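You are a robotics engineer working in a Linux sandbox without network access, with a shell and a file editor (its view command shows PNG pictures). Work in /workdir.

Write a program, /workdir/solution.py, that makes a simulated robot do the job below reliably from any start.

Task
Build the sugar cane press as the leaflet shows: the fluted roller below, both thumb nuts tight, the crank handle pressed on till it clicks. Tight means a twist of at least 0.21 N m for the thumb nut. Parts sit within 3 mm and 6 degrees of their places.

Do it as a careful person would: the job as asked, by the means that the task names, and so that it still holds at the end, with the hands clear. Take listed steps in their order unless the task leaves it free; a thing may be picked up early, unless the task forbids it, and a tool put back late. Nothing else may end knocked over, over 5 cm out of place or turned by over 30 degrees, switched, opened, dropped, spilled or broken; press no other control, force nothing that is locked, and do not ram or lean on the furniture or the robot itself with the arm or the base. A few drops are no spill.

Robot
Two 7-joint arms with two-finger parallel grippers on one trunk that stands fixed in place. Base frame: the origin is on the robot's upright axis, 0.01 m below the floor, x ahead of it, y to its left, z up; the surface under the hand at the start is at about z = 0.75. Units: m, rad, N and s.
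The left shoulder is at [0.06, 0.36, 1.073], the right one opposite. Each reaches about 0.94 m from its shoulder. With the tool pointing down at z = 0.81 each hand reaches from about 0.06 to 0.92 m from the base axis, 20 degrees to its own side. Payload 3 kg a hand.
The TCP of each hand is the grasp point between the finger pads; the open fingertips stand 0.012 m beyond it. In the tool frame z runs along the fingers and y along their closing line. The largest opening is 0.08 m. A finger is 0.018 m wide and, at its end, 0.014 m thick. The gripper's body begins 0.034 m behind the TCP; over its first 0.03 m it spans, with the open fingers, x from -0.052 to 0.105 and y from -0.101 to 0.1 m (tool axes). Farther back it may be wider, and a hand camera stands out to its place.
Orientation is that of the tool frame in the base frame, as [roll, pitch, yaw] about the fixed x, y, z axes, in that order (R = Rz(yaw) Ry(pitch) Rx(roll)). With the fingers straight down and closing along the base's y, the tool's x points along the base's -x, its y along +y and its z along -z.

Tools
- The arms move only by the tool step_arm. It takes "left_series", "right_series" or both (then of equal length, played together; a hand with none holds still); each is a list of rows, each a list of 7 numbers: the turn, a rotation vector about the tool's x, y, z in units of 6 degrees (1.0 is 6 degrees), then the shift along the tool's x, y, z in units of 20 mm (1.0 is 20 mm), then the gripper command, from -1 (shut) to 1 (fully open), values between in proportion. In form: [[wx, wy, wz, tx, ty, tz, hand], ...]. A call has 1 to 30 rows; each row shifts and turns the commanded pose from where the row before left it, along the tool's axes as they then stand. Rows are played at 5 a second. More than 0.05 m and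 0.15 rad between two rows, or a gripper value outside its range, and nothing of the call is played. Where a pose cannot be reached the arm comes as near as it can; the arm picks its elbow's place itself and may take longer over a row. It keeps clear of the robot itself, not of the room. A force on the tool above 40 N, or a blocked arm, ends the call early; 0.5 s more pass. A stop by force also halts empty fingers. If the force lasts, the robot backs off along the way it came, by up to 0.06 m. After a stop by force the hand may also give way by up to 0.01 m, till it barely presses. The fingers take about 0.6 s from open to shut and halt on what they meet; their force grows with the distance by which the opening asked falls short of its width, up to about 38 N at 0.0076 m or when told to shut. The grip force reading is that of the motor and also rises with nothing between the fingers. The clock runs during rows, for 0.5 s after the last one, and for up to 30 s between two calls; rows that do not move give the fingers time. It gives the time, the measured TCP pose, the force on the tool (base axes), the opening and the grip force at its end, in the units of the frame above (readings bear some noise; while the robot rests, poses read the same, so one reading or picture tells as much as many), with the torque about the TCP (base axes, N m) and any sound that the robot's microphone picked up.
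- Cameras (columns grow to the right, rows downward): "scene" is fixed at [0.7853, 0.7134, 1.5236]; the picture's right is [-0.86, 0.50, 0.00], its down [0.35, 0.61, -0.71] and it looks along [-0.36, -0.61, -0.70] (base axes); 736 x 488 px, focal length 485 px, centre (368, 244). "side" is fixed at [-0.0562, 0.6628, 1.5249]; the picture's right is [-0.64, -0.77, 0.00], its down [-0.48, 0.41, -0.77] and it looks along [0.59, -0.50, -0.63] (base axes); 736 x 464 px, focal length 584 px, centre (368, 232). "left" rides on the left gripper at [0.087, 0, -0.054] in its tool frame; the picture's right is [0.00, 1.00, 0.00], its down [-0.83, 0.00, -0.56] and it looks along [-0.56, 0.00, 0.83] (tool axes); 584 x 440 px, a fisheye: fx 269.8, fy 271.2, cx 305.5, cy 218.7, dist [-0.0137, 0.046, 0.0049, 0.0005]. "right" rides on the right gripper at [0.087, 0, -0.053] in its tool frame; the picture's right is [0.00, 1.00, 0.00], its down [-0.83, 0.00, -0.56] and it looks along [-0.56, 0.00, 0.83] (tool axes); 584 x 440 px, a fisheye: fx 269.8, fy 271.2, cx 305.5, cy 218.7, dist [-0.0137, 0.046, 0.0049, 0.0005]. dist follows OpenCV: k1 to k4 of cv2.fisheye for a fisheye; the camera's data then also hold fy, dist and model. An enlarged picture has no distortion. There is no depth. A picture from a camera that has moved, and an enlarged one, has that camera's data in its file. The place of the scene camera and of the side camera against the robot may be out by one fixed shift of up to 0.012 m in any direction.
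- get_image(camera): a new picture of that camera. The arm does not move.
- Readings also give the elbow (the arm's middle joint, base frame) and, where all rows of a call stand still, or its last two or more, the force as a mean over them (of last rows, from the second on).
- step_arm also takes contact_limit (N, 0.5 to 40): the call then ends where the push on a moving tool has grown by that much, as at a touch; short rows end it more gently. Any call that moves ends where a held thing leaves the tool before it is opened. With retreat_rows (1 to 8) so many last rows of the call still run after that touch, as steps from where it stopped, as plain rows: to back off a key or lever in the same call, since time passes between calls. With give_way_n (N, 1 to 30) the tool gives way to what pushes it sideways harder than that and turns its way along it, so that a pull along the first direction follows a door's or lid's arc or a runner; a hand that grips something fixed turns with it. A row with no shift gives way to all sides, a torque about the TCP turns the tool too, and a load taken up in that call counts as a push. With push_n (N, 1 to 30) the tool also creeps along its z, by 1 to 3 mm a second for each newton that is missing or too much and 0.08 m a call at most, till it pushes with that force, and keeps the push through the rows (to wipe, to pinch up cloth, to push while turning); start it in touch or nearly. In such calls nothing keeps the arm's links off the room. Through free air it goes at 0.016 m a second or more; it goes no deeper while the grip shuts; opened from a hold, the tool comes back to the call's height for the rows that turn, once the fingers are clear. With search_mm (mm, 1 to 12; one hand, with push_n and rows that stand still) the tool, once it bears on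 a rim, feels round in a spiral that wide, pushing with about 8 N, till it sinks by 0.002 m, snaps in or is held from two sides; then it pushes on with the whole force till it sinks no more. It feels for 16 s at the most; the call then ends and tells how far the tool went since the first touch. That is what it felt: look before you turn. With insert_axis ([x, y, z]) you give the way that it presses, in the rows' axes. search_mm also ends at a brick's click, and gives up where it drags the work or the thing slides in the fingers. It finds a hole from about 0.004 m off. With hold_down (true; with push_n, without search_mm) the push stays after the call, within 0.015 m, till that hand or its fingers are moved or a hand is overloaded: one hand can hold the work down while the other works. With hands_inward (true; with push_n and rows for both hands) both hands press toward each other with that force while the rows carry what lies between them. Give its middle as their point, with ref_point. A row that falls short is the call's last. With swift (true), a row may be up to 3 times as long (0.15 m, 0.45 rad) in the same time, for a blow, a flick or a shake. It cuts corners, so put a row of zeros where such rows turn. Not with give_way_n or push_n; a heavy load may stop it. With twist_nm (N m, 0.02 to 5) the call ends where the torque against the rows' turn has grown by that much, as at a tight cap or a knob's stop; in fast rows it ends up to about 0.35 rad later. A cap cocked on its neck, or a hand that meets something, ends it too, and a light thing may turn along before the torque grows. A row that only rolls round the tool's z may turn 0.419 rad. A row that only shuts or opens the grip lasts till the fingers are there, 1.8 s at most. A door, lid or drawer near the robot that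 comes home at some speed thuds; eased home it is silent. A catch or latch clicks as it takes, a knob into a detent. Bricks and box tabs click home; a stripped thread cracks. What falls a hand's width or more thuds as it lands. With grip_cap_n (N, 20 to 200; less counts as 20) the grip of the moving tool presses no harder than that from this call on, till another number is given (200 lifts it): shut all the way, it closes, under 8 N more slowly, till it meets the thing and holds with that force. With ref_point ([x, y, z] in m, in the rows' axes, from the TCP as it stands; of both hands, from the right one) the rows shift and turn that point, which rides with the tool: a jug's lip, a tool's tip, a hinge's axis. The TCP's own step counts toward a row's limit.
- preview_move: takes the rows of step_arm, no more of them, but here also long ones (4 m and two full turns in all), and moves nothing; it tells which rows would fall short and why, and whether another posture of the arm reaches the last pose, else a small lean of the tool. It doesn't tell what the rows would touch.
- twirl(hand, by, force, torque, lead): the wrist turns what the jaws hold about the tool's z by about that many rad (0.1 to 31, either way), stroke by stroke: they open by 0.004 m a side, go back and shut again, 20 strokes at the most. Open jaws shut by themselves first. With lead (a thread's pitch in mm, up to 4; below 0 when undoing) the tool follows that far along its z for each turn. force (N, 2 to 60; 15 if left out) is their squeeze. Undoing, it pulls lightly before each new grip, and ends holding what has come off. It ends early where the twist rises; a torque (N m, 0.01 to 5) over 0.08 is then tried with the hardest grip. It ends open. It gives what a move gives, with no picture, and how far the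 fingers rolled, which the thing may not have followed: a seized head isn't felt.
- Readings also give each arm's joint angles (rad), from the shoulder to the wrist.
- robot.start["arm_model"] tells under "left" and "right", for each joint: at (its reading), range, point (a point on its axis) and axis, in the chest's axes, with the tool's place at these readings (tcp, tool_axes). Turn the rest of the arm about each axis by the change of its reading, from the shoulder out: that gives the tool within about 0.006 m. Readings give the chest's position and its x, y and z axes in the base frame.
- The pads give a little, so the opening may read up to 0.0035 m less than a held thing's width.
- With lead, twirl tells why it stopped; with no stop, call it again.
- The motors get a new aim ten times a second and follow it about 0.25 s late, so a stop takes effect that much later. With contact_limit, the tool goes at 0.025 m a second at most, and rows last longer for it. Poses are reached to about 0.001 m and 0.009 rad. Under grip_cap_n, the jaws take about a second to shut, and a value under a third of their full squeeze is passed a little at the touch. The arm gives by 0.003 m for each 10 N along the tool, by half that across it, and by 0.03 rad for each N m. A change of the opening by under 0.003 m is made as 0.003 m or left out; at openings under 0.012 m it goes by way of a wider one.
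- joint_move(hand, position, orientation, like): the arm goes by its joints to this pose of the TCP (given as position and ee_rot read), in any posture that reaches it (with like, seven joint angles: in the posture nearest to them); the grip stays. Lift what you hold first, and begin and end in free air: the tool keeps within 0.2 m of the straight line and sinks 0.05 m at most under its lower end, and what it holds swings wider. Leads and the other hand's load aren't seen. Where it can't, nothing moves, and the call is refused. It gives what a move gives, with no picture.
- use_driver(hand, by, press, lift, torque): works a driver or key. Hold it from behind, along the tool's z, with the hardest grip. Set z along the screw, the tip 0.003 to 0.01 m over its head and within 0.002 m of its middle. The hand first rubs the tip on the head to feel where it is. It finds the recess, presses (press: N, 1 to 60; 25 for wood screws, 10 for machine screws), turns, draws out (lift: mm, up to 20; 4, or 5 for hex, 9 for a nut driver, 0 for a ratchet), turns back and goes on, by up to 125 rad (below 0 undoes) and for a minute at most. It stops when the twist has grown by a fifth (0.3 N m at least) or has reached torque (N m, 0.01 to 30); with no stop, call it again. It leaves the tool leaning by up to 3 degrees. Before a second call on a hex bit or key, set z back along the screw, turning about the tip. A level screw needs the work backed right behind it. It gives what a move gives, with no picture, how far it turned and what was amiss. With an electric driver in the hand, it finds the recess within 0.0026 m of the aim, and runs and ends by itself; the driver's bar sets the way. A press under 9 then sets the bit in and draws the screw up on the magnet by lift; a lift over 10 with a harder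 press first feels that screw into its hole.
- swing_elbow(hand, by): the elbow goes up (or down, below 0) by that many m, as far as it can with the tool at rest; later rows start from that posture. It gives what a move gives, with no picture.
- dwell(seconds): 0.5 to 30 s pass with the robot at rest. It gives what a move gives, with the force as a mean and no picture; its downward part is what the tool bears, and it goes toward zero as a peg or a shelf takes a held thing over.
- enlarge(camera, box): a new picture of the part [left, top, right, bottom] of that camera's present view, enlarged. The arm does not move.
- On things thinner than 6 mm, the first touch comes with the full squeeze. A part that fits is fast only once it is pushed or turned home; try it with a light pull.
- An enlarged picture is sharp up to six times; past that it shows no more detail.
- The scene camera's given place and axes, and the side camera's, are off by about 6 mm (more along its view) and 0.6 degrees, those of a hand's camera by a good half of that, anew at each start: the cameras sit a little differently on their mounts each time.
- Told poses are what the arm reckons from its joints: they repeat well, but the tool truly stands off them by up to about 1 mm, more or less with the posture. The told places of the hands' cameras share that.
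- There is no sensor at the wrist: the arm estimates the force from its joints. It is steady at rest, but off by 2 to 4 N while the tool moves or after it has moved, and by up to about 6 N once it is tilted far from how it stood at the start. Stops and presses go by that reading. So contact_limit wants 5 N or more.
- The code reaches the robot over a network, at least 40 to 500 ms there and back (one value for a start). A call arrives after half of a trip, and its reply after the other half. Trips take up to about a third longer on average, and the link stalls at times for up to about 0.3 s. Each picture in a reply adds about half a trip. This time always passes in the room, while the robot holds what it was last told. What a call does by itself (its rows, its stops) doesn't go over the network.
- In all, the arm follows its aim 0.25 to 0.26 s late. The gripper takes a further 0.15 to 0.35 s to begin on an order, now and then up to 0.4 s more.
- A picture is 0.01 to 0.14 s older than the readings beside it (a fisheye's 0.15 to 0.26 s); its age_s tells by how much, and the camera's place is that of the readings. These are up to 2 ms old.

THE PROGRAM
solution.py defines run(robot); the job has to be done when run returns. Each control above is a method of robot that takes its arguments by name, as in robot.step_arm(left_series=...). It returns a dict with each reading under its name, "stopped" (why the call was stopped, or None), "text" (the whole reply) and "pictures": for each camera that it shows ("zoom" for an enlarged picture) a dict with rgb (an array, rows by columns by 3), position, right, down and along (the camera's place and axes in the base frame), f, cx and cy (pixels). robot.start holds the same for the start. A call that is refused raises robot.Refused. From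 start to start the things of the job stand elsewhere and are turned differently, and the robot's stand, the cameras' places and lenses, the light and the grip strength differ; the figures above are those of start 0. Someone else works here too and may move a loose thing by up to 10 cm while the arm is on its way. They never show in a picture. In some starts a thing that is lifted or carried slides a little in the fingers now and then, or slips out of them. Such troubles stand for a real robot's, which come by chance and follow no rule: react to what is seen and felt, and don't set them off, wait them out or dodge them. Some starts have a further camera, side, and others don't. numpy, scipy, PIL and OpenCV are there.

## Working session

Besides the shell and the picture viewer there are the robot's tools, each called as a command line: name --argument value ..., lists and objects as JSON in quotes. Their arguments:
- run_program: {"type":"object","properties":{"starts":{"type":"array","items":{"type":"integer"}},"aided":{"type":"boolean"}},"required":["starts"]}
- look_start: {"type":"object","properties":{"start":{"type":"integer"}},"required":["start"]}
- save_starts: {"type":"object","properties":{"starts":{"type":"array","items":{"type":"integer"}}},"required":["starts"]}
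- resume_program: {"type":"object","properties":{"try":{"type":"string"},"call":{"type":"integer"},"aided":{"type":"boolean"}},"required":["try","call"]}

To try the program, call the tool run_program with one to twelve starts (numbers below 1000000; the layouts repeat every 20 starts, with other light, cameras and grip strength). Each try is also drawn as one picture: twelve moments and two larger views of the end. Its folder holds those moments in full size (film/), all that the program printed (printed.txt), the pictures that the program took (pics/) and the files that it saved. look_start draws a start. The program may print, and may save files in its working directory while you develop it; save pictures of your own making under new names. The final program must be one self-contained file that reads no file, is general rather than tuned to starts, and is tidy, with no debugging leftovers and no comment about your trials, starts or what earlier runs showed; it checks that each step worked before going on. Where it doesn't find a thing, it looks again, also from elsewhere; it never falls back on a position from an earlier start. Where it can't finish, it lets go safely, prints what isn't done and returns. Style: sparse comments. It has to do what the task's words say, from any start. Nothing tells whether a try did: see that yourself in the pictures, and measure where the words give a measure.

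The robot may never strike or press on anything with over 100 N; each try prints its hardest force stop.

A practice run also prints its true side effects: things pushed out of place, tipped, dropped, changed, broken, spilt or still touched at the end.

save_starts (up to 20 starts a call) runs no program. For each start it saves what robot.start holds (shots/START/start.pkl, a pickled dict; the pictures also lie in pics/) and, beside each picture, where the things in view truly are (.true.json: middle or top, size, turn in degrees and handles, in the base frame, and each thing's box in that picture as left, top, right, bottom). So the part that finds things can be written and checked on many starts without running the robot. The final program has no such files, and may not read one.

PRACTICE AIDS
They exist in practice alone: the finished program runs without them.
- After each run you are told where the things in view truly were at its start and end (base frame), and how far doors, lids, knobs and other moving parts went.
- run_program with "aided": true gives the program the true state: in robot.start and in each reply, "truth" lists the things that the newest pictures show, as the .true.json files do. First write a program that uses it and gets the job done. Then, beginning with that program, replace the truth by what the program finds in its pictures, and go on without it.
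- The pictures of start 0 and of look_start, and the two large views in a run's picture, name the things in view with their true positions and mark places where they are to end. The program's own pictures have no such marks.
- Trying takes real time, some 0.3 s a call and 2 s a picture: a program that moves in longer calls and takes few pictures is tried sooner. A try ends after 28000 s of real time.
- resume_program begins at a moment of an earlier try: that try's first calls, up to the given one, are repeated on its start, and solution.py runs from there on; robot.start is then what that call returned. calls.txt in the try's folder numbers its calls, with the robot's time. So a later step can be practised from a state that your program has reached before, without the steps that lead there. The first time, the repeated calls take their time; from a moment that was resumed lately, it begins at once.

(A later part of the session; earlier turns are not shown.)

```bash
cd /workdir && cat src/c_vision.py
```

```text
# ---------------------------------------------------------------- seeing

def edge_field(lab, blur):
    """Per pixel, the direction of the colour edge as (cos, sin) of twice its angle, scaled by its clarity."""
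    gx, gy = cv2.Scharr(lab, -1, 1, 0) / 32, cv2.Scharr(lab, -1, 0, 1) / 32
    xx, yy, xy = (cv2.GaussianBlur(dot(a, b), (0, 0), blur) for a, b in ((gx, gx), (gy, gy), (gx, gy)))
    return np.dstack([xx - yy, 2 * xy]) / (xx + yy + 1.6 ** 2)[..., None]


def sample(image, pixels, how=cv2.INTER_LINEAR):
    pixels = pixels.astype(np.float32)
    return cv2.remap(image, pixels[..., 0], pixels[..., 1], how)


def grid(**axes):
    """All nudges over the given (half range, step) of x, y, z, rx, ry, rz."""
    spans = [axes.get(name, (0, 1)) for name in ("x", "y", "z", "rx", "ry", "rz")]
    values = [np.arange(-round(half / step), round(half / step) + 1) * step for half, step in spans]
    return np.stack(np.meshgrid(*values), -1).reshape(-1, 6).astype(float)


def plane(xs, ys, z):
    return np.stack(np.meshgrid(xs, ys, z), -1)[:, :, 0]


def in_axes(turn):
    return np.kron(np.eye(2), turn)


class View:
    """An undistorted picture; mount is the camera's offset from its told place, shared by all its views."""

    def __init__(self, picture, mount, hand):
        u, _, v = np.linalg.svd(np.c_[picture["right"], picture["down"], picture["along"]])
        self.told, self.mount, self.hand = pose(picture["position"], u @ v), mount, hand
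        self.f, self.centre = picture["f"], np.array([picture["cx"], picture["cy"]]) - 0.5
        lab = cv2.cvtColor(np.asarray(picture["rgb"], np.float32) / 255, cv2.COLOR_RGB2Lab)
        self.lab = cv2.GaussianBlur(lab, (0, 0), 0.7)
        self.size = np.array(lab.shape[1::-1])
        self.fields = {}
        self.picture, self.call = picture, DEV["calls"]  #dev

    @property
    def T(self):
        return self.told @ pose(self.mount[:3], spin(self.mount[3:]))

    def project(self, points):
        local = carry(inv(self.T), points)
        return local[..., :2] / np.maximum(local[..., 2:], 1e-3) * self.f + self.centre

    def shows(self, points):
        pixels = self.project(points)
        return ((pixels > 3) & (pixels < self.size - 4)).all(-1)

    def sees(self, points, screens):
        """Which points are in the picture and hidden neither by the screens nor by the hand."""
        seen = self.shows(points)
        for screen in [*screens, self.hand]:
            seen[seen] = ~screen.hides(points[seen], self.T[:3, 3])
        return seen

    def unexplained(self, things):
        """A mask without the edges of the things."""
        mask = np.ones(self.lab.shape[:2], np.float32)
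        for thing in things:
            for u, v in Outline(thing.model, thing.T, self, most=9000).placed(thing.T)[1].round().astype(int):
                mask[v - 1:v + 2, u - 1:u + 2] = 0
        return mask

    def pixel_size(self, point):
        return max(carry(inv(self.T), point)[2], 0.03) / self.f

    def along_sight(self, point, steps):
        """The nudges with their rise turned into the line of sight."""
        sight = point - self.T[:3, 3]
        return steps + steps[:, 2:3] * np.r_[sight[:2] / sight[2], 0, 0, 0, 0]

    def field(self, level):
        if level not in self.fields:
            lab = self.lab
            for _ in range(level):
                lab = cv2.pyrDown(lab)
            self.fields[level] = edge_field(lab / np.float32(1.25 ** level), 0.7)
        return self.fields[level]

    def nearest_edges(self, pixels, normals, reach):
        """Signed distance along each normal to the likeliest edge, and that edge's clarity."""
        steps = np.arange(-np.ceil(reach) - 1, np.ceil(reach) + 1.01, 0.5)
        line = pixels[:, None] + steps[:, None] * normals[:, None]
        beside = (normals[:, ::-1] * [1.5, -1.5])[:, None]
        colours = sum(sample(self.lab, line + k * beside, cv2.INTER_CUBIC) for k in (-1, 0, 1)) / 3
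        slope, steps = np.linalg.norm(colours[:, 2:] - colours[:, :-2], axis=2), steps[2:-2]
        before, here, after = slope[:, :-2], slope[:, 1:-1], slope[:, 2:]
        merit = ((here > before) & (here >= after)) * here ** 0.7 * np.exp(-0.5 * (steps / (0.6 * reach)) ** 2)
        best = np.arange(len(pixels)), merit.argmax(1)
        a, b, c = before[best], here[best], after[best]
        distance = steps[best[1]] + 0.5 * np.clip(0.5 * (a - c) / (a - 2 * b + c - 1e-9), -1, 1)
        return distance, np.clip((b - 0.8) / 2.2, 0, 1) * (merit[best] > 0)


class Outline:
    """The edge points of a model that one view can show."""

    def __init__(self, model, T, view, screens=(), most=700):
        self.view, eye = view, view.T[:3, 3]
        index, points, rim = model.outline(carry(inv(T), eye))
        keep = view.sees(carry(T, points), screens)
        sight = unit(carry(inv(T), eye) - points)
        length = np.linalg.norm(np.cross(model.tangent[index], sight), axis=1)
        keep = np.flatnonzero(keep & (length > 0.15))
        keep = keep[::len(keep) // most + 1]
        self.points, self.tangents = points[keep], model.tangent[index[keep]]
        self.weights = np.where(rim[keep], 1, 0.4) * length[keep]
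        self.pixel = view.pixel_size(carry(T, self.points.mean(0) if len(keep) else model.middle))

    def level(self, size):
        """How often the picture has to be halved for pixels of this size."""
        return int(np.clip(np.round(np.log2(size / self.pixel)), 0, 4))

    def placed(self, T):
        points = carry(T, self.points)
        pixels = self.view.project(points)
        along = unit(self.view.project(carry(T, self.points + 1e-4 * self.tangents)) - pixels)
        return points, pixels, along[:, ::-1] * [-1, 1]


def outlines(model, T, views, screens=(), most=700):
    found = [Outline(model, T, view, screens, most) for view in views]
    return [outline for outline in found if len(outline.points) >= 15]


def sweep(model, T, views, steps, grain, screens=(), pivot=None):
    """The best of many trial nudges of T about the pivot; grain is how far apart they lie."""
    pivot = carry(T, model.middle) if pivot is None else pivot
    turns, total = spin(steps[:, 3:]), np.zeros(len(steps))
    for outline in outlines(model, T, views, screens, 250):
        points, _, n = outline.placed(T)
        level = outline.level(grain / 2)
        pixels = outline.view.project((points - pivot) @ turns.transpose(0, 2, 1) + pivot + steps[:, None, :3])
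        wanted = np.c_[n[:, 0] ** 2 - n[:, 1] ** 2, 2 * n[:, 0] * n[:, 1]]
        total += dot(sample(outline.view.field(level), pixels / 2 ** level), wanted) @ outline.weights
    best = np.argmax(total - 1e-6 * np.abs(steps).sum(1))
    return pose(pivot + steps[best, :3], turns[best]) @ pose(-pivot) @ T


def fit(model, T, views, spread, reach, screens=(), axes=np.eye(3), expected=None):
    """Pulls the model onto the edges within reach. Gives its pose, the share of edges met and their information."""
    expected = T if expected is None else expected
    prior = in_axes(axes) @ np.diag(1 / np.square(spread)) @ in_axes(axes).T
    for k, scale in enumerate((1, 0.8, 0.6, 0.45, 0.3, 0.2, 0, 0)):
        if k in (0, 3):
            seen = outlines(model, T, views, screens)
        information, pull, met, count = np.zeros((6, 6)), np.zeros(6), 0.0, 1e-9
        for outline in seen:
            view = outline.view
            window = max(2.5, max(reach * scale, 2 * model.rough) / outline.pixel)
            points, pixels, normals = outline.placed(T)
            miss, clarity = view.nearest_edges(pixels, normals, window)
            slope = np.stack([dot(view.project(points + 1e-6 * e) - pixels, normals) for e in np.eye(3)], 1) / 1e-6
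            rows = np.c_[slope, np.cross(points - T[:3, 3], slope)]
            weight = outline.weights * clarity / (1 + (2.5 * miss / window) ** 2) ** 2 / (0.5 * window) ** 2
            information += rows.T @ (rows * weight[:, None])
            pull += rows.T @ (weight * miss)
            if scale == 0:
                level = outline.level(model.rough)
                field = sample(view.field(level), (pixels + miss[:, None] * normals)[None] / 2 ** level)[0]
                wanted = np.c_[normals[:, 0] ** 2 - normals[:, 1] ** 2, 2 * normals[:, 0] * normals[:, 1]]
                met += outline.weights @ (clarity * (np.abs(miss) < 0.6 * window) * (dot(unit(field), wanted) > 0.75))
                count += outline.weights.sum()
        T = nudged(T, np.linalg.solve(information + prior, pull + prior @ offset(T, expected)))
    return T, met / count, information


ON_TABLE = np.array([0.02, 0.02, 0.0004, 0.002, 0.002, 0.3])
STANDING = np.array([0.005, 0.005, 0.002, 0.0005, 0.0005, 0.1])
GRIPPED = np.array([0.001, 0.001, 0.001, 0.005, 0.01, 0.01])
ANCHORED = np.array([0.002, 0.002, 0.001, 0.001, 0.001, 0.002])
RESTING = np.array([0.002, 0.002, 0.00005, 0.002, 0.002, 0.02])
GUIDED = np.array([0.0002, 0.0002, 0.003, 0.005, 0.005, 0.005])
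HINGED = np.array([0.001, 0.002, 0.001, 0.002, 0.1, 0.002])
LOOSE = np.array([0.01, 0.01, 0.01, 0.02, 0.02, 0.1])


class Chart:
    """Edges of several views, drawn on level planes over the table, for finding shapes anywhere on it."""
    CELL, BINS = 1.5 * MM, 12

    def __init__(self, views, table, screens=(), known=()):
        self.table, self.sheets, self.layers = table, [], {}
        fine = self.CELL / 2
        for view in views:
            eye = view.T[:3, 3]
            rays = np.c_[(np.array(SIGNS).clip(0) * view.size - view.centre) / view.f, np.ones(4)] @ view.T[:3, :3].T
            corners = eye[:2] + np.clip(rays[:, :2] / np.maximum(-rays[:, 2:], 0.05), -1.1, 1.1) * (eye[2] - table)
            origin = corners.min(0)
            xs, ys = (np.arange(a, b + 8 * fine, fine) for a, b in zip(origin, corners.max(0)))
            pixels = np.array([view.project(plane(xs, [y], table))[0] for y in ys], np.float32)
            unexplained = sample(view.unexplained(known), pixels)
            field = cv2.pyrDown(edge_field(sample(view.lab, pixels), 1.0) * unexplained[..., None])
            points = plane(xs[2::4], ys[2::4], table)
            slant = np.linalg.norm((points - eye)[..., :2], axis=2) / (eye[2] - table)
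            valid = cv2.erode(view.sees(points, screens).astype(np.uint8), None)
            weight = cv2.resize((valid / (0.15 + slant ** 2)).astype(np.float32), field.shape[1::-1])
            self.sheets.append((np.dstack([field * weight[..., None], weight]), origin, eye))
        self.origin = np.min([origin for _, origin, _ in self.sheets], 0)
        far = np.max([origin + np.array(sheet.shape[1::-1]) * self.CELL for sheet, origin, _ in self.sheets], 0)
        self.size = tuple(int(n) for n in (far - self.origin) / self.CELL)

    def layer(self, level):
        """For each edge direction, how well it is met at level * 4 mm over the table."""
        if level not in self.layers:
            total = 0
            for sheet, origin, eye in self.sheets:
                scale = 1 - level * 4 * MM / (eye[2] - self.table)
                corner = (eye[:2] + (origin - eye[:2]) * scale - self.origin) / self.CELL
                total = total + cv2.warpAffine(sheet, np.c_[np.eye(2) * scale, corner], self.size)
            field = total[..., :2] / (total[..., 2:] + 1e-3)
            angles = np.arange(self.BINS, dtype=np.float32) * np.float32(2 * np.pi / self.BINS)
            self.layers[level] = [np.maximum(100 * (field[..., 0] * np.cos(a) + field[..., 1] * np.sin(a)), -40)
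                                  .astype(np.int8) for a in angles]
        return self.layers[level]

    def candidates(self, model, face, period, count):
        """The likeliest places of a model that lies on the given face."""
        face = shift(*-carry(face, model.middle)[:2]) @ face
        index, points, rim = model.outline(carry(inv(face), [0.002, 0.003, 5.0]))
        points, tangents = carry(face, points), model.tangent[index] @ face[:3, :3].T
        keep = np.flatnonzero(rim & (np.abs(tangents[:, 2]) < 0.9))
        angles = np.arctan2(tangents[keep, 1], tangents[keep, 0]) + np.pi / 2
        rarity = np.cumsum((np.cos(2 * (angles[:, None] - angles)) > 0.5).sum(1) ** -0.6)
        chosen = np.searchsorted(rarity, (np.arange(64) + 0.5) / 64 * rarity[-1])
        points, angles = points[keep[chosen]], angles[chosen]
        radius = np.hypot(*points[:, :2].T).max()
        pad, (width, height) = int(radius / self.CELL) + 2, self.size
        yaws = np.linspace(0, period, int(np.ceil(period / min(9 * DEG, 2.6 * self.CELL / radius))), endpoint=False)
        best, turn = np.full((height, width), -9999, np.int16), np.zeros((height, width), np.int16)
        layers = [self.layer(round(z / (4 * MM))) for z in points[:, 2]]
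        for k, yaw in enumerate(yaws):
            total = np.zeros((height + 2 * pad, width + 2 * pad), np.int16)
            cells = pad - np.round(carry(rz(yaw), points)[:, :2] / self.CELL).astype(int)
            bins = np.round((angles + yaw) * self.BINS / np.pi).astype(int) % self.BINS
            for (u, v), b, layer in zip(cells, bins, layers):
                total[v:v + height, u:u + width] += layer[b]
            total = total[pad:-pad, pad:-pad]
            np.copyto(turn, k, where=total > best)
            np.maximum(best, total, out=best)
        found = []
        for _ in range(count):
            v, u = np.unravel_index(best.argmax(), best.shape)
            T = shift(*(self.origin + np.array([u, v]) * self.CELL), self.table) @ rz(yaws[turn[v, u]]) @ face
            found.append(Thing(model, T, score=best[v, u] / 6400))
            cv2.circle(best, (int(u), int(v)), 10, -9999, -1)
        return found


def clearest(things):
    return sorted(things, key=lambda thing: -thing.score)


def best_views(model, T, views, screens, share=0.55):
    points = carry(T, model.point[::len(model.point) // 40])
    shares = np.array([view.sees(points, screens).mean() for view in views])
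    distances = [np.linalg.norm(view.T[:3, 3] - T[:3, 3]) for view in views]
    return [views[k] for k in np.argsort(distances - shares)[:3] if shares[k] > share]


def find_frame(views, table):
    """The press frame in any of the views, or None; the table's height need only be roughly known."""
    found = []
    for view in views:
        for guess in Chart([view], table).candidates(FRAME, UPRIGHT, np.pi, 3):
            for S in HALF_TURN:
                steps = grid(x=(0.008, 0.002), y=(0.008, 0.002), z=(0.03, 0.01), rz=(3 * DEG, 1.5 * DEG))
                trial = sweep(FRAME, guess.T @ S, [view], view.along_sight(guess.T[:3, 3], steps), 0.003)
                trial, score, _ = fit(FRAME, trial, [view], LOOSE, 0.004)
                found.append(Thing(FRAME, trial, score=score * view.shows(carry(trial, FRAME.point[::9])).mean()))
    best = clearest(found)[0]
    return best if best.score > 0.4 else None


def calibrate(frame, views, mount):
    """Sets the camera's mount from views of the frame. Gives the frame's pose, or None if they don't agree."""
    sightings = []
    for view in views:
        steps = grid(x=(0.02, 0.002), y=(0.02, 0.002), z=(0.016, 0.008)) @ in_axes(view.T[:3, :3]).T
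        T, score, information = fit(FRAME, sweep(FRAME, frame, [view], steps, 0.003), [view], LOOSE, 0.004)
        T, score, information = fit(FRAME, T, [view], LOOSE, 0.002)
        if score > 0.35:
            doubt = np.linalg.inv(information) * 4 + np.diag(np.square([3e-4] * 3 + [1e-3] * 3))
            sightings.append((view.told, inv(view.T) @ T, np.linalg.cholesky(np.linalg.inv(doubt)).T))
    if len(sightings) < 3:
        return None

    def misfit(x):
        camera = pose(x[:3], spin(x[3:6]))
        errors = [weight @ offset(nudged(frame, x[6:]), told @ camera @ seen) for told, seen, weight in sightings]
        return np.concatenate(errors + [x[:3] / 0.005, x[3:6] / 0.008])

    solution = least_squares(misfit, np.zeros(12), loss="soft_l1", f_scale=2.0, x_scale=MM)
    if np.median(np.abs(solution.fun)) > 2:
        return None
    mount[:] = solution.x[:6]
    return nudged(frame, solution.x[6:])


def match_leaflet(views, T, steps, inset, doubt=0):
    """The nudge of T at which the leaflet's rim is whitest inside against outside; T itself is favoured by doubt."""
    def rim(inset):
        foot = [(-96 + inset, y, max(1.8 * inset, 0)) for y in range(-200, 201, 20)]
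        sides = [(-96 + 0.562 * z, a * (210 - inset), z) for z in range(10, 200, 12) for a in (1, -1)]
        return np.array(foot + sides) * MM @ trials[:, :3, :3].transpose(0, 2, 1) + trials[:, None, :3, 3]

    trials = np.array([T @ nudged(np.eye(4), step) for step in steps])
    inner, outer, total = rim(inset), rim(-inset), np.where(steps.any(1), 0.0, doubt)
    for view in views:
        white = view.lab[..., 0] - np.hypot(view.lab[..., 1], view.lab[..., 2])
        contrast = sample(white, view.project(inner)) - sample(white, view.project(outer))
        total += (contrast.clip(-15, 15) * view.shows(inner) * view.shows(outer)).sum(1)
    return trials[total.argmax()]


def find_leaflet(views, frame):
    T = match_leaflet(views, frame @ shift(x=0.3), grid(x=(0.1, 0.005), y=(0.15, 0.15), rz=(25 * DEG, 2 * DEG)), 5)
    T = match_leaflet(views, T, grid(y=(0.3, 0.004)), 5)
    return Thing(LEAFLET, match_leaflet(views, T, grid(x=(0.008, MM), y=(0.006, 0.002), rz=(2 * DEG, 0.4 * DEG)), 2))


def likeness(kind, T, views, screens, usual=False, spread=ON_TABLE):
    """A part fitted near T, scored also by what tells it from its look-alikes."""
    T, score, _ = fit(kind.model, T, views, spread, 0.003, screens)

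    def seen(model, at, front):
        return fit(model, at, views, ON_TABLE / 20, 0.002, [*screens, Thing(front, T)])[1]

    if kind is FLUTED:
        score += 0.6 * (min(seen(LONG_END, T, SMOOTH.model), 0.4) - 0.2)
    elif kind is SMOOTH:
        score -= 0.6 * (min(max(seen(LONG_END, T @ S, SMOOTH.model) for S in HALF_TURN), 0.4) - 0.2)
    elif kind is PLATE and usual:
        score = min(score + 0.1, (score + 2 * seen(PLATE_REST, T, PLATE.model)) / 3)
    return Thing(kind.model, T, kind, score, usual)


def on_bench_top(frame, point):
    place = carry(inv(frame), point)[:2]
    return (BENCH_TOP[0] < place).all() and (place < BENCH_TOP[1]).all()


def find_parts(views, frame, screens):
    """The parts that lie around the frame in their usual way, the clearest first."""
    chart, claims, found = Chart(views, frame[2, 3], screens), [], []
    steps = grid(x=(0.003, 0.0015), y=(0.003, 0.0015), rz=(6 * DEG, 2 * DEG))
    for kind in ORDER:
        model, (lying, period) = kind.model, kind.faces[0]
        for guess in chart.candidates(model, shift(z=kind.raised) @ lying, period, 7):
            near, heart = best_views(model, guess.T, views, screens), carry(guess.T, model.heart)
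            for S in HALF_TURN[:1 + (period > 4)] if near and on_bench_top(frame, heart) else ():
                T = sweep(model, pose(heart) @ S @ pose(-heart) @ guess.T, near, steps, 0.002, screens)
                claims.append(likeness(kind, T, near, screens, usual=True))
    for claim in sorted(claims, key=lambda claim: (0.45 - claim.score) * claim.model.radius ** 0.5):
        if claim.score > 0.5 and not any(claim.overlaps(other) for other in found + screens):
            found.append(claim)
    return clearest(found)


def home_in(kind, T, view, views, screens):
    """The best fit of a part that one view shows at about T, though nearer or leaning more or less."""
    model = kind.model
    steps = grid(x=(0.003, 0.0015), y=(0.003, 0.0015), z=(0.021, 0.003), rz=(4 * DEG, 4 * DEG)) + [0, 0, 0.009, 0, 0, 0]
    T = sweep(model, T, views, view.along_sight(carry(T, model.heart), steps), 0.003, screens)
    scatter = np.random.default_rng(0).normal(size=(6, 900, 6)) * np.linspace(0, 1, 900)[:, None] ** 0.3
    lean = min(0.008 / model.radius, 12 * DEG)
    for k, steps in enumerate(scatter * [0.002, 0.002, 0.005, lean, lean, 0.3 * lean]):
        T = sweep(model, T, views, steps * 0.8 ** k, 0.004 * 0.8 ** k, screens)
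    return clearest(likeness(kind, T @ S, views, screens, spread=LOOSE) for S in HALF_TURN[:1 + (kind is FLUTED)])[0]


def turn_over(kind, place, views, screens):
    """The best fit of a part at about this place on any of its faces, favoured a little over leaning ones."""
    model, found = kind.model, []
    steps = grid(x=(0.006, 0.002), y=(0.006, 0.002), z=(0.008, 0.004), rz=(12 * DEG, 6 * DEG))
    for face, period in kind.faces:
        for yaw in np.arange(0, period - 0.01, 30 * DEG):
            T = pose(place) @ rz(yaw) @ pose(turn=face[:3, :3]) @ pose(-model.middle)
            found.append(likeness(kind, sweep(model, T, views, steps, 0.002, screens), views, screens, spread=STANDING))
    best = clearest(found)[0]
    best.score += 0.03
    return best


def laid_flat(part, views, screens, table):
    """The part fitted as lying on the table, on the nearest of its faces."""
    up = max((part.T[:3, :3] @ face[2, :3] for face, _ in part.kind.faces), key=lambda up: up[2])
    T = pose(part.middle, spin(np.cross(up, UP))) @ pose(-part.middle) @ part.T
    T = shift(z=table) @ part.model.standing(T)
    return likeness(part.kind, T, best_views(part.model, T, views, screens, 0.3), screens)


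def find_tumbled(kind, views, frame, things, lifts):
    """Likely parts of this kind in any pose, with their lowest points about lifts above the table."""
    model, found = kind.model, []
    lean = np.arcsin(min(0.34, 0.02 / model.radius))
    turns = [UPRIGHT] + [about(k * lean) for about in (rx, ry) for k in (1, -1, 2, -2)]
    guesses = [[] for _ in kind.faces]
    for view, lift in itertools.product(views, lifts):
        chart = Chart([view], frame[2, 3] + lift, [thing for thing in things if thing.model is LEAFLET], things)
        for (alike, (face, period)), turn in itertools.product(zip(guesses, kind.faces), turns):
            places = chart.candidates(model, model.standing(turn @ face), max(period, np.pi / 2), 2)
            alike += [(guess, view) for guess in places if on_bench_top(frame, guess.middle)]
    for alike in guesses:
        tried = []
        for guess, view in sorted(alike, key=lambda pair: -pair[0].score):
            nearby = sum(np.linalg.norm(guess.middle - place) < 0.04 for place in tried)
            if len(tried) < 24 / len(guesses) and nearby < 4:
                tried.append(guess.middle)
                found.append(home_in(kind, guess.T, view, best_views(model, guess.T, views, things, 0.3), things))

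    def possible(part):
        height = part.bottom - frame[2, 3]
        borne = height < 0.012 or any(min(part.distance(thing.points(2), 0.008), thing.distance(part.points(2), 0.008))
                                      < 0.008 for thing in things)
        cuts = (part.cuts(thing, 0.012 if thing.model in (LEAFLET, ROLLER_REST) else 0.003) for thing in things)
        return borne and height > -4 * MM and not any(cuts)

    found += [laid_flat(part, views, things, frame[2, 3]) for part in clearest(found)[:3]]
    found, tried = clearest(filter(possible, found)), []
    for part in found if model.radius < 0.04 else ():
        if len(tried) < 3 and part.score > 0.3 and not any(map(part.overlaps, tried)):
            tried.append(turn_over(kind, part.middle, best_views(model, part.T, views, things, 0.3), things))
    return found + list(filter(possible, tried))
```

```bash
cd /workdir && cat src/d_arm.py; cat runs/051_start324/printed.txt; cat runs/051_start329/printed.txt; cat runs/051_start326/printed.txt
```

```text
# ---------------------------------------------------------------- an arm

class Setback(Exception):
    """A step that didn't work and may be tried again; lost is a part that isn't where it was thought to be."""

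    def __init__(self, message, lost=None):
        super().__init__(message)
        self.lost = lost


class Arm:
    def __init__(self, robot, name, state):
        self.robot, self.name, self.state = robot, name, state
        self.sign = 1 if name == "right" else -1
        self.opening = 0.08
        self.mount, self.frame = np.zeros(6), None
        self.lens = robot.start["pictures"][name]
        axes = np.c_[self.lens["right"], self.lens["down"], self.lens["along"]]
        self.camera = inv(self.T) @ pose(self.lens["position"], axes)
        model = robot.start["arm_model"][name]
        chest = pose(robot.start["chest position"], np.array(robot.start["chest axes"]).T)
        self.rest, self.limits = np.array(model["at"]), np.array(model["range"]).T
        self.pivots, self.axes = carry(chest, model["point"]), unit(np.array(model["axis"]) @ chest[:3, :3].T)
        self.rest_tool = chest @ pose(model["tcp"], np.array(model["tool_axes"]).T)

    def read(self, key):
        return np.array(self.state[f"{self.name}_{key}"], float)

    @property
    def T(self):
        return pose(self.read("position"), Rotation.from_euler("xyz", self.read("ee_rot")).as_matrix())

    @property
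    def width(self):
        return float(self.read("width"))

    @property
    def force(self):
        return self.read("mean force" if f"{self.name}_mean force" in self.state else "wrist_force")

    def call(self, control, **arguments):
        try:
            reply = getattr(self.robot, control)(**arguments)
        except self.robot.Refused as refusal:
            raise Setback(f"{control} was refused: {refusal}") from None
        if f"{self.name}_position" in reply:
            self.state.clear()
            self.state.update(reply)
        return reply

    def azimuth(self, point):
        return np.arctan2(point[1] - self.pivots[0, 1], point[0] - self.pivots[0, 0])

    def split(self, T):
        """A tool pose as place, lean from straight down, and yaw counted within the wrist's range."""
        axis = np.cross([0, 0, -1], T[:3, 2])
        lean = unit(axis) * np.arctan2(np.linalg.norm(axis), -T[2, 2])
        middle = self.azimuth(T[:3, 3]) - self.sign * self.limits[:, 6].mean()
        yaw = heading(spin(-lean) @ T[:3, :3] @ DOWN[:3, :3])
        return np.r_[T[:3, 3], lean, middle + (yaw - middle + np.pi) % (2 * np.pi) - np.pi]

    @staticmethod
    def join(x):
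        return pose(x[:3], spin(x[3:6])) @ rz(x[6]) @ DOWN

    def chain(self, angles):
        turn, place = np.tile(np.eye(3), (len(angles), 1, 1)), np.zeros((len(angles), 3))
        pivots, axes = [], []
        for pivot, axis, change in zip(self.pivots, self.axes, (angles - self.rest).T):
            pivots.append(turn @ pivot + place)
            axes.append(turn @ axis)
            turn = turn @ spin(change[:, None] * axis)
            place = pivots[-1] - turn @ pivot
        tcp = turn @ self.rest_tool[:3, 3] + place
        return np.stack(pivots, 1), np.stack(axes, 1), tcp, turn @ self.rest_tool[:3, :3]

    def postures(self, poses):
        """For each tool pose: joint angles, their strain (infinite out of reach) and points along the forearm."""
        poses = np.array(poses)
        angles = np.tile([0, 0.3, 0, 1.9, 0, 1.0, 0], (len(poses), 1))
        angles[:, 0] = [self.sign * self.azimuth(T[:3, 3]) for T in poses]
        angles[:, 6] = angles[:, 0] - [self.sign * self.split(T)[6] for T in poses]
        low, high = self.limits[0] + [0.1, 0.1, 0.1, 0.44, 0.1, 0.1, 0.1], self.limits[1] - 0.06
        ease = np.array([1, 1, 0.3, 1, 1, 1, 1])
        for _ in range(40):
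            pivots, axes, tcp, turn = self.chain(angles)
            error = np.c_[poses[:, :3, 3] - tcp, 0.3 * spin_of(poses[:, :3, :3] @ turn.transpose(0, 2, 1))]
            J = np.concatenate([np.cross(axes, tcp[:, None] - pivots), 0.3 * axes], 2) * ease[:, None]
            step = (J @ np.linalg.solve(J.transpose(0, 2, 1) @ J + 2e-4 * np.eye(6), error[..., None]))[..., 0] * ease
            angles = np.clip(angles + step / np.maximum(1, np.abs(step).max(1, keepdims=True) / 0.3), low, high)
        room = np.minimum(angles - low, high - angles)
        strain = (np.maximum(0, 1 - room / 0.3) ** 2).sum(1) + 3 * np.maximum(0, 0.5 - angles[:, 5])
        strain[np.linalg.norm(error, axis=1) > 0.002] = np.inf
        forearm = np.stack([unit(pivots[:, 3] - pivots[:, 5]), self.sign * axes[:, 5]], 1)
        return angles, strain, pivots[:, 5:6] + FOREARM @ forearm

    def course(self, goals, stride, turn, start=None, eased=True):
        """Poses, one to a row, along straight legs through the goals."""
        corners = np.array([self.split(T) for T in [self.T if start is None else start, *goals]])
        poses = []
        for a, b in zip(corners, corners[1:]):
            leg = b - a
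            if abs(leg[6]) > 2 * np.pi - 0.4:
                leg[6] -= 2 * np.pi * np.sign(leg[6])
            length = max(np.linalg.norm(leg[:3]) / stride, (np.linalg.norm(leg[3:6]) + abs(leg[6])) / turn, 1e-6)
            pace = np.ones(int(np.ceil(length)))
            if eased and stride * length > 0.012:
                pace = np.r_[0.35, pace, 0.35]
            poses += [self.join(a + t * leg) for t in np.cumsum(pace) / pace.sum()]
        return poses

    def rows(self, poses):
        steps = [inv(A) @ B for A, B in zip([self.T, *poses], poses)]
        hand = float(np.clip(self.opening / 0.04 - 1, -1, 1))
        return [[*map(float, spin_of(S[:3, :3]) / (6 * DEG)), *map(float, S[:3, 3] / 0.02), hand] for S in steps]

    def reaches(self, goals):
        rows = self.rows(self.course(goals, 0.3, 1.3, eased=False))
        try:
            return "fall short" not in self.call("preview_move", **{self.name + "_series": rows[:30]})["text"]
        except Setback:
            return False

    def play(self, poses, pause=0, **options):
        rows = self.rows(poses + poses[-1:] * pause)
        for k in range(0, len(rows), 30):
            reply = self.call("step_arm", **{self.name + "_series": rows[k:k + 30]}, **options)
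            if reply["stopped"]:
                break
        return reply

    def move(self, *goals, stride=0.04, eased=True):
        stopped = self.play(self.course(goals, stride, 0.14, eased=eased), pause=1)["stopped"]
        distance, angle = apart(self.T, goals[-1])
        if stopped or distance > 0.008 or angle > 0.04:
            note("  missed", offset(goals[-1], self.T) * UNITS, self.force, self.read("joint angles"), self.state.get("text", "")[:400].replace("\n", " | "))  #dev
            raise Setback(f"the {self.name} hand didn't arrive ({stopped or 'out of reach'})")

    def rise(self, height):
        if self.T[2, 3] < height - MM:
            self.move(shift(z=height - self.T[2, 3]) @ self.T)

    def swing(self, goal):
        """Goes to the goal through free air, into the arm's usual posture."""
        try:
            self.call("joint_move", hand=self.name, position=goal[:3, 3].tolist(),
                      orientation=Rotation.from_matrix(goal[:3, :3]).as_euler("xyz").tolist(),
                      like=self.postures([goal])[0][0].tolist())
        except Setback:
            self.move(goal)

    def feel(self, goal, limit):
        """Goes slowly toward the goal. Tells whether a touch stopped it."""
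        return bool(self.play(self.course([goal], 0.004, 0.03, eased=False), contact_limit=limit)["stopped"])

    def grip(self, opening, **options):
        self.opening = opening
        self.play([self.T], pause=2, **options)

    def settle(self, goal, marks, tolerance, axis=(0, 0, 1)):
        """Brings the marks (tool axes) to where the goal has them, across the axis; a wiggle frees stuck joints."""
        if np.greater(apart(self.T, goal), (0.012, 0.07)).any():
            self.feel(goal, 9)
        for k in range(24):
            miss = carry(goal, marks) - carry(self.T, marks)
            along = miss @ axis
            across = np.linalg.norm(miss - np.outer(along, axis), axis=1).max()
            if across < tolerance * (1 + k / 16) and abs(along.mean()) < MM:
                if k > 5: note("  settle tries", k, round(across / MM, 2))  #dev
                return
            step = offset(self.T, goal) / min(k + 1, 3)
            aside = np.cross(axis, [np.cos(2.4 * k), np.sin(2.4 * k), np.sin(2.4 * k)])
            wiggle = np.r_[3 * MM * (axis + aside), 0, 0, 0.02 * (-1) ** k]
            if self.play([nudged(self.T, step + t * wiggle) for t in (1, 0.6, 0.25, 0)])["stopped"]:
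                raise Setback("the hand was stopped while lining up")

    def aim(self, target, distance, yaw, slant, off_axis=15 * DEG):
        """The tool pose whose camera sees the target from this distance and slant, clear of the fingers."""
        pitch = np.arctan2(-self.camera[0, 2], self.camera[2, 2]) - slant - off_axis
        turn = (rz(yaw) @ ry(pitch) @ DOWN)[:3, :3]
        eye = target - distance * carry(rz(yaw), [np.sin(slant), 0, -np.cos(slant)])
        return pose(eye - turn @ self.camera[:3, 3], turn)

    def view(self, points=None, margin=0.0):
        """An enlarged picture that takes in the points, or else all that lies clear of the fingers."""
        low, high = np.array([-0.62, -0.95]), np.array([0.62, 0.29])
        if points is not None:
            local = carry(inv(self.T @ self.camera @ pose(self.mount[:3], spin(self.mount[3:]))), points)
            depth = np.maximum(local[:, 2:], 0.03)
            low = np.clip(((local[:, :2] - margin) / depth).min(0), -1.0, 0.7)
            high = np.clip(((local[:, :2] + margin) / depth).max(0), low + 0.1, 1.0)
            spare = np.maximum(0.36 - (high - low), 0) / 2
            low, high = low - spare, high + spare
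        corners = np.array([low, [high[0], low[1]], [low[0], high[1]], high])
        radius = np.linalg.norm(corners, axis=1, keepdims=True)
        if self.lens.get("model") == "fisheye":
            angle = np.arctan(radius)
            radius = angle * (1 + sum(k * angle ** (2 * n + 2) for n, k in enumerate(self.lens["dist"])))
        u, v = (unit(corners) * radius * self.lens["f"] + [self.lens["cx"], self.lens["cy"]]).T
        height, width = self.lens["rgb"].shape[:2]
        edges = np.clip([max(u[0], u[2]), max(v[0], v[1]), min(u[1], u[3]), min(v[2], v[3])], 0, [width, height] * 2)
        picture = self.call("enlarge", camera=self.name, box=[int(round(e)) for e in edges])["pictures"]["zoom"]
        return View(picture, self.mount, hand_screen(self.T, self.width))


Trying again: the juice pan isn't in its seat.
Trying again: the juice pan isn't where it was seen.
Trying again: the juice pan isn't where it was seen.
Trying again: the juice pan isn't where it was seen.
Trying again: the juice pan isn't where it was seen.
Trying again: no juice pan is in sight.
Trying again: no juice pan is in sight.
Giving up: no juice pan is in sight.
Not done: juice pan, fluted roller, tall block, tall block, smooth roller, short block, short block, top bridge, thumb nut, thumb nut, feed plate, crank handle.
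Trying again: the tall block isn't in its seat.
Trying again: no tall block is in sight.
Trying again: no tall block is in sight.
Trying again: no tall block is in sight.
Trying again: no tall block is in sight.
Trying again: no tall block is in sight.
Trying again: no tall block is in sight.
Giving up: no tall block is in sight.
Not done: tall block, smooth roller, short block, short block, top bridge, thumb nut, thumb nut, feed plate, crank handle.
Trying again: the right hand didn't arrive (stopped in row 15 (right hand): the held thing left the tool; the commanded pose is now the measured one).
Trying again: the top bridge isn't where it was seen.
The press is built.
```

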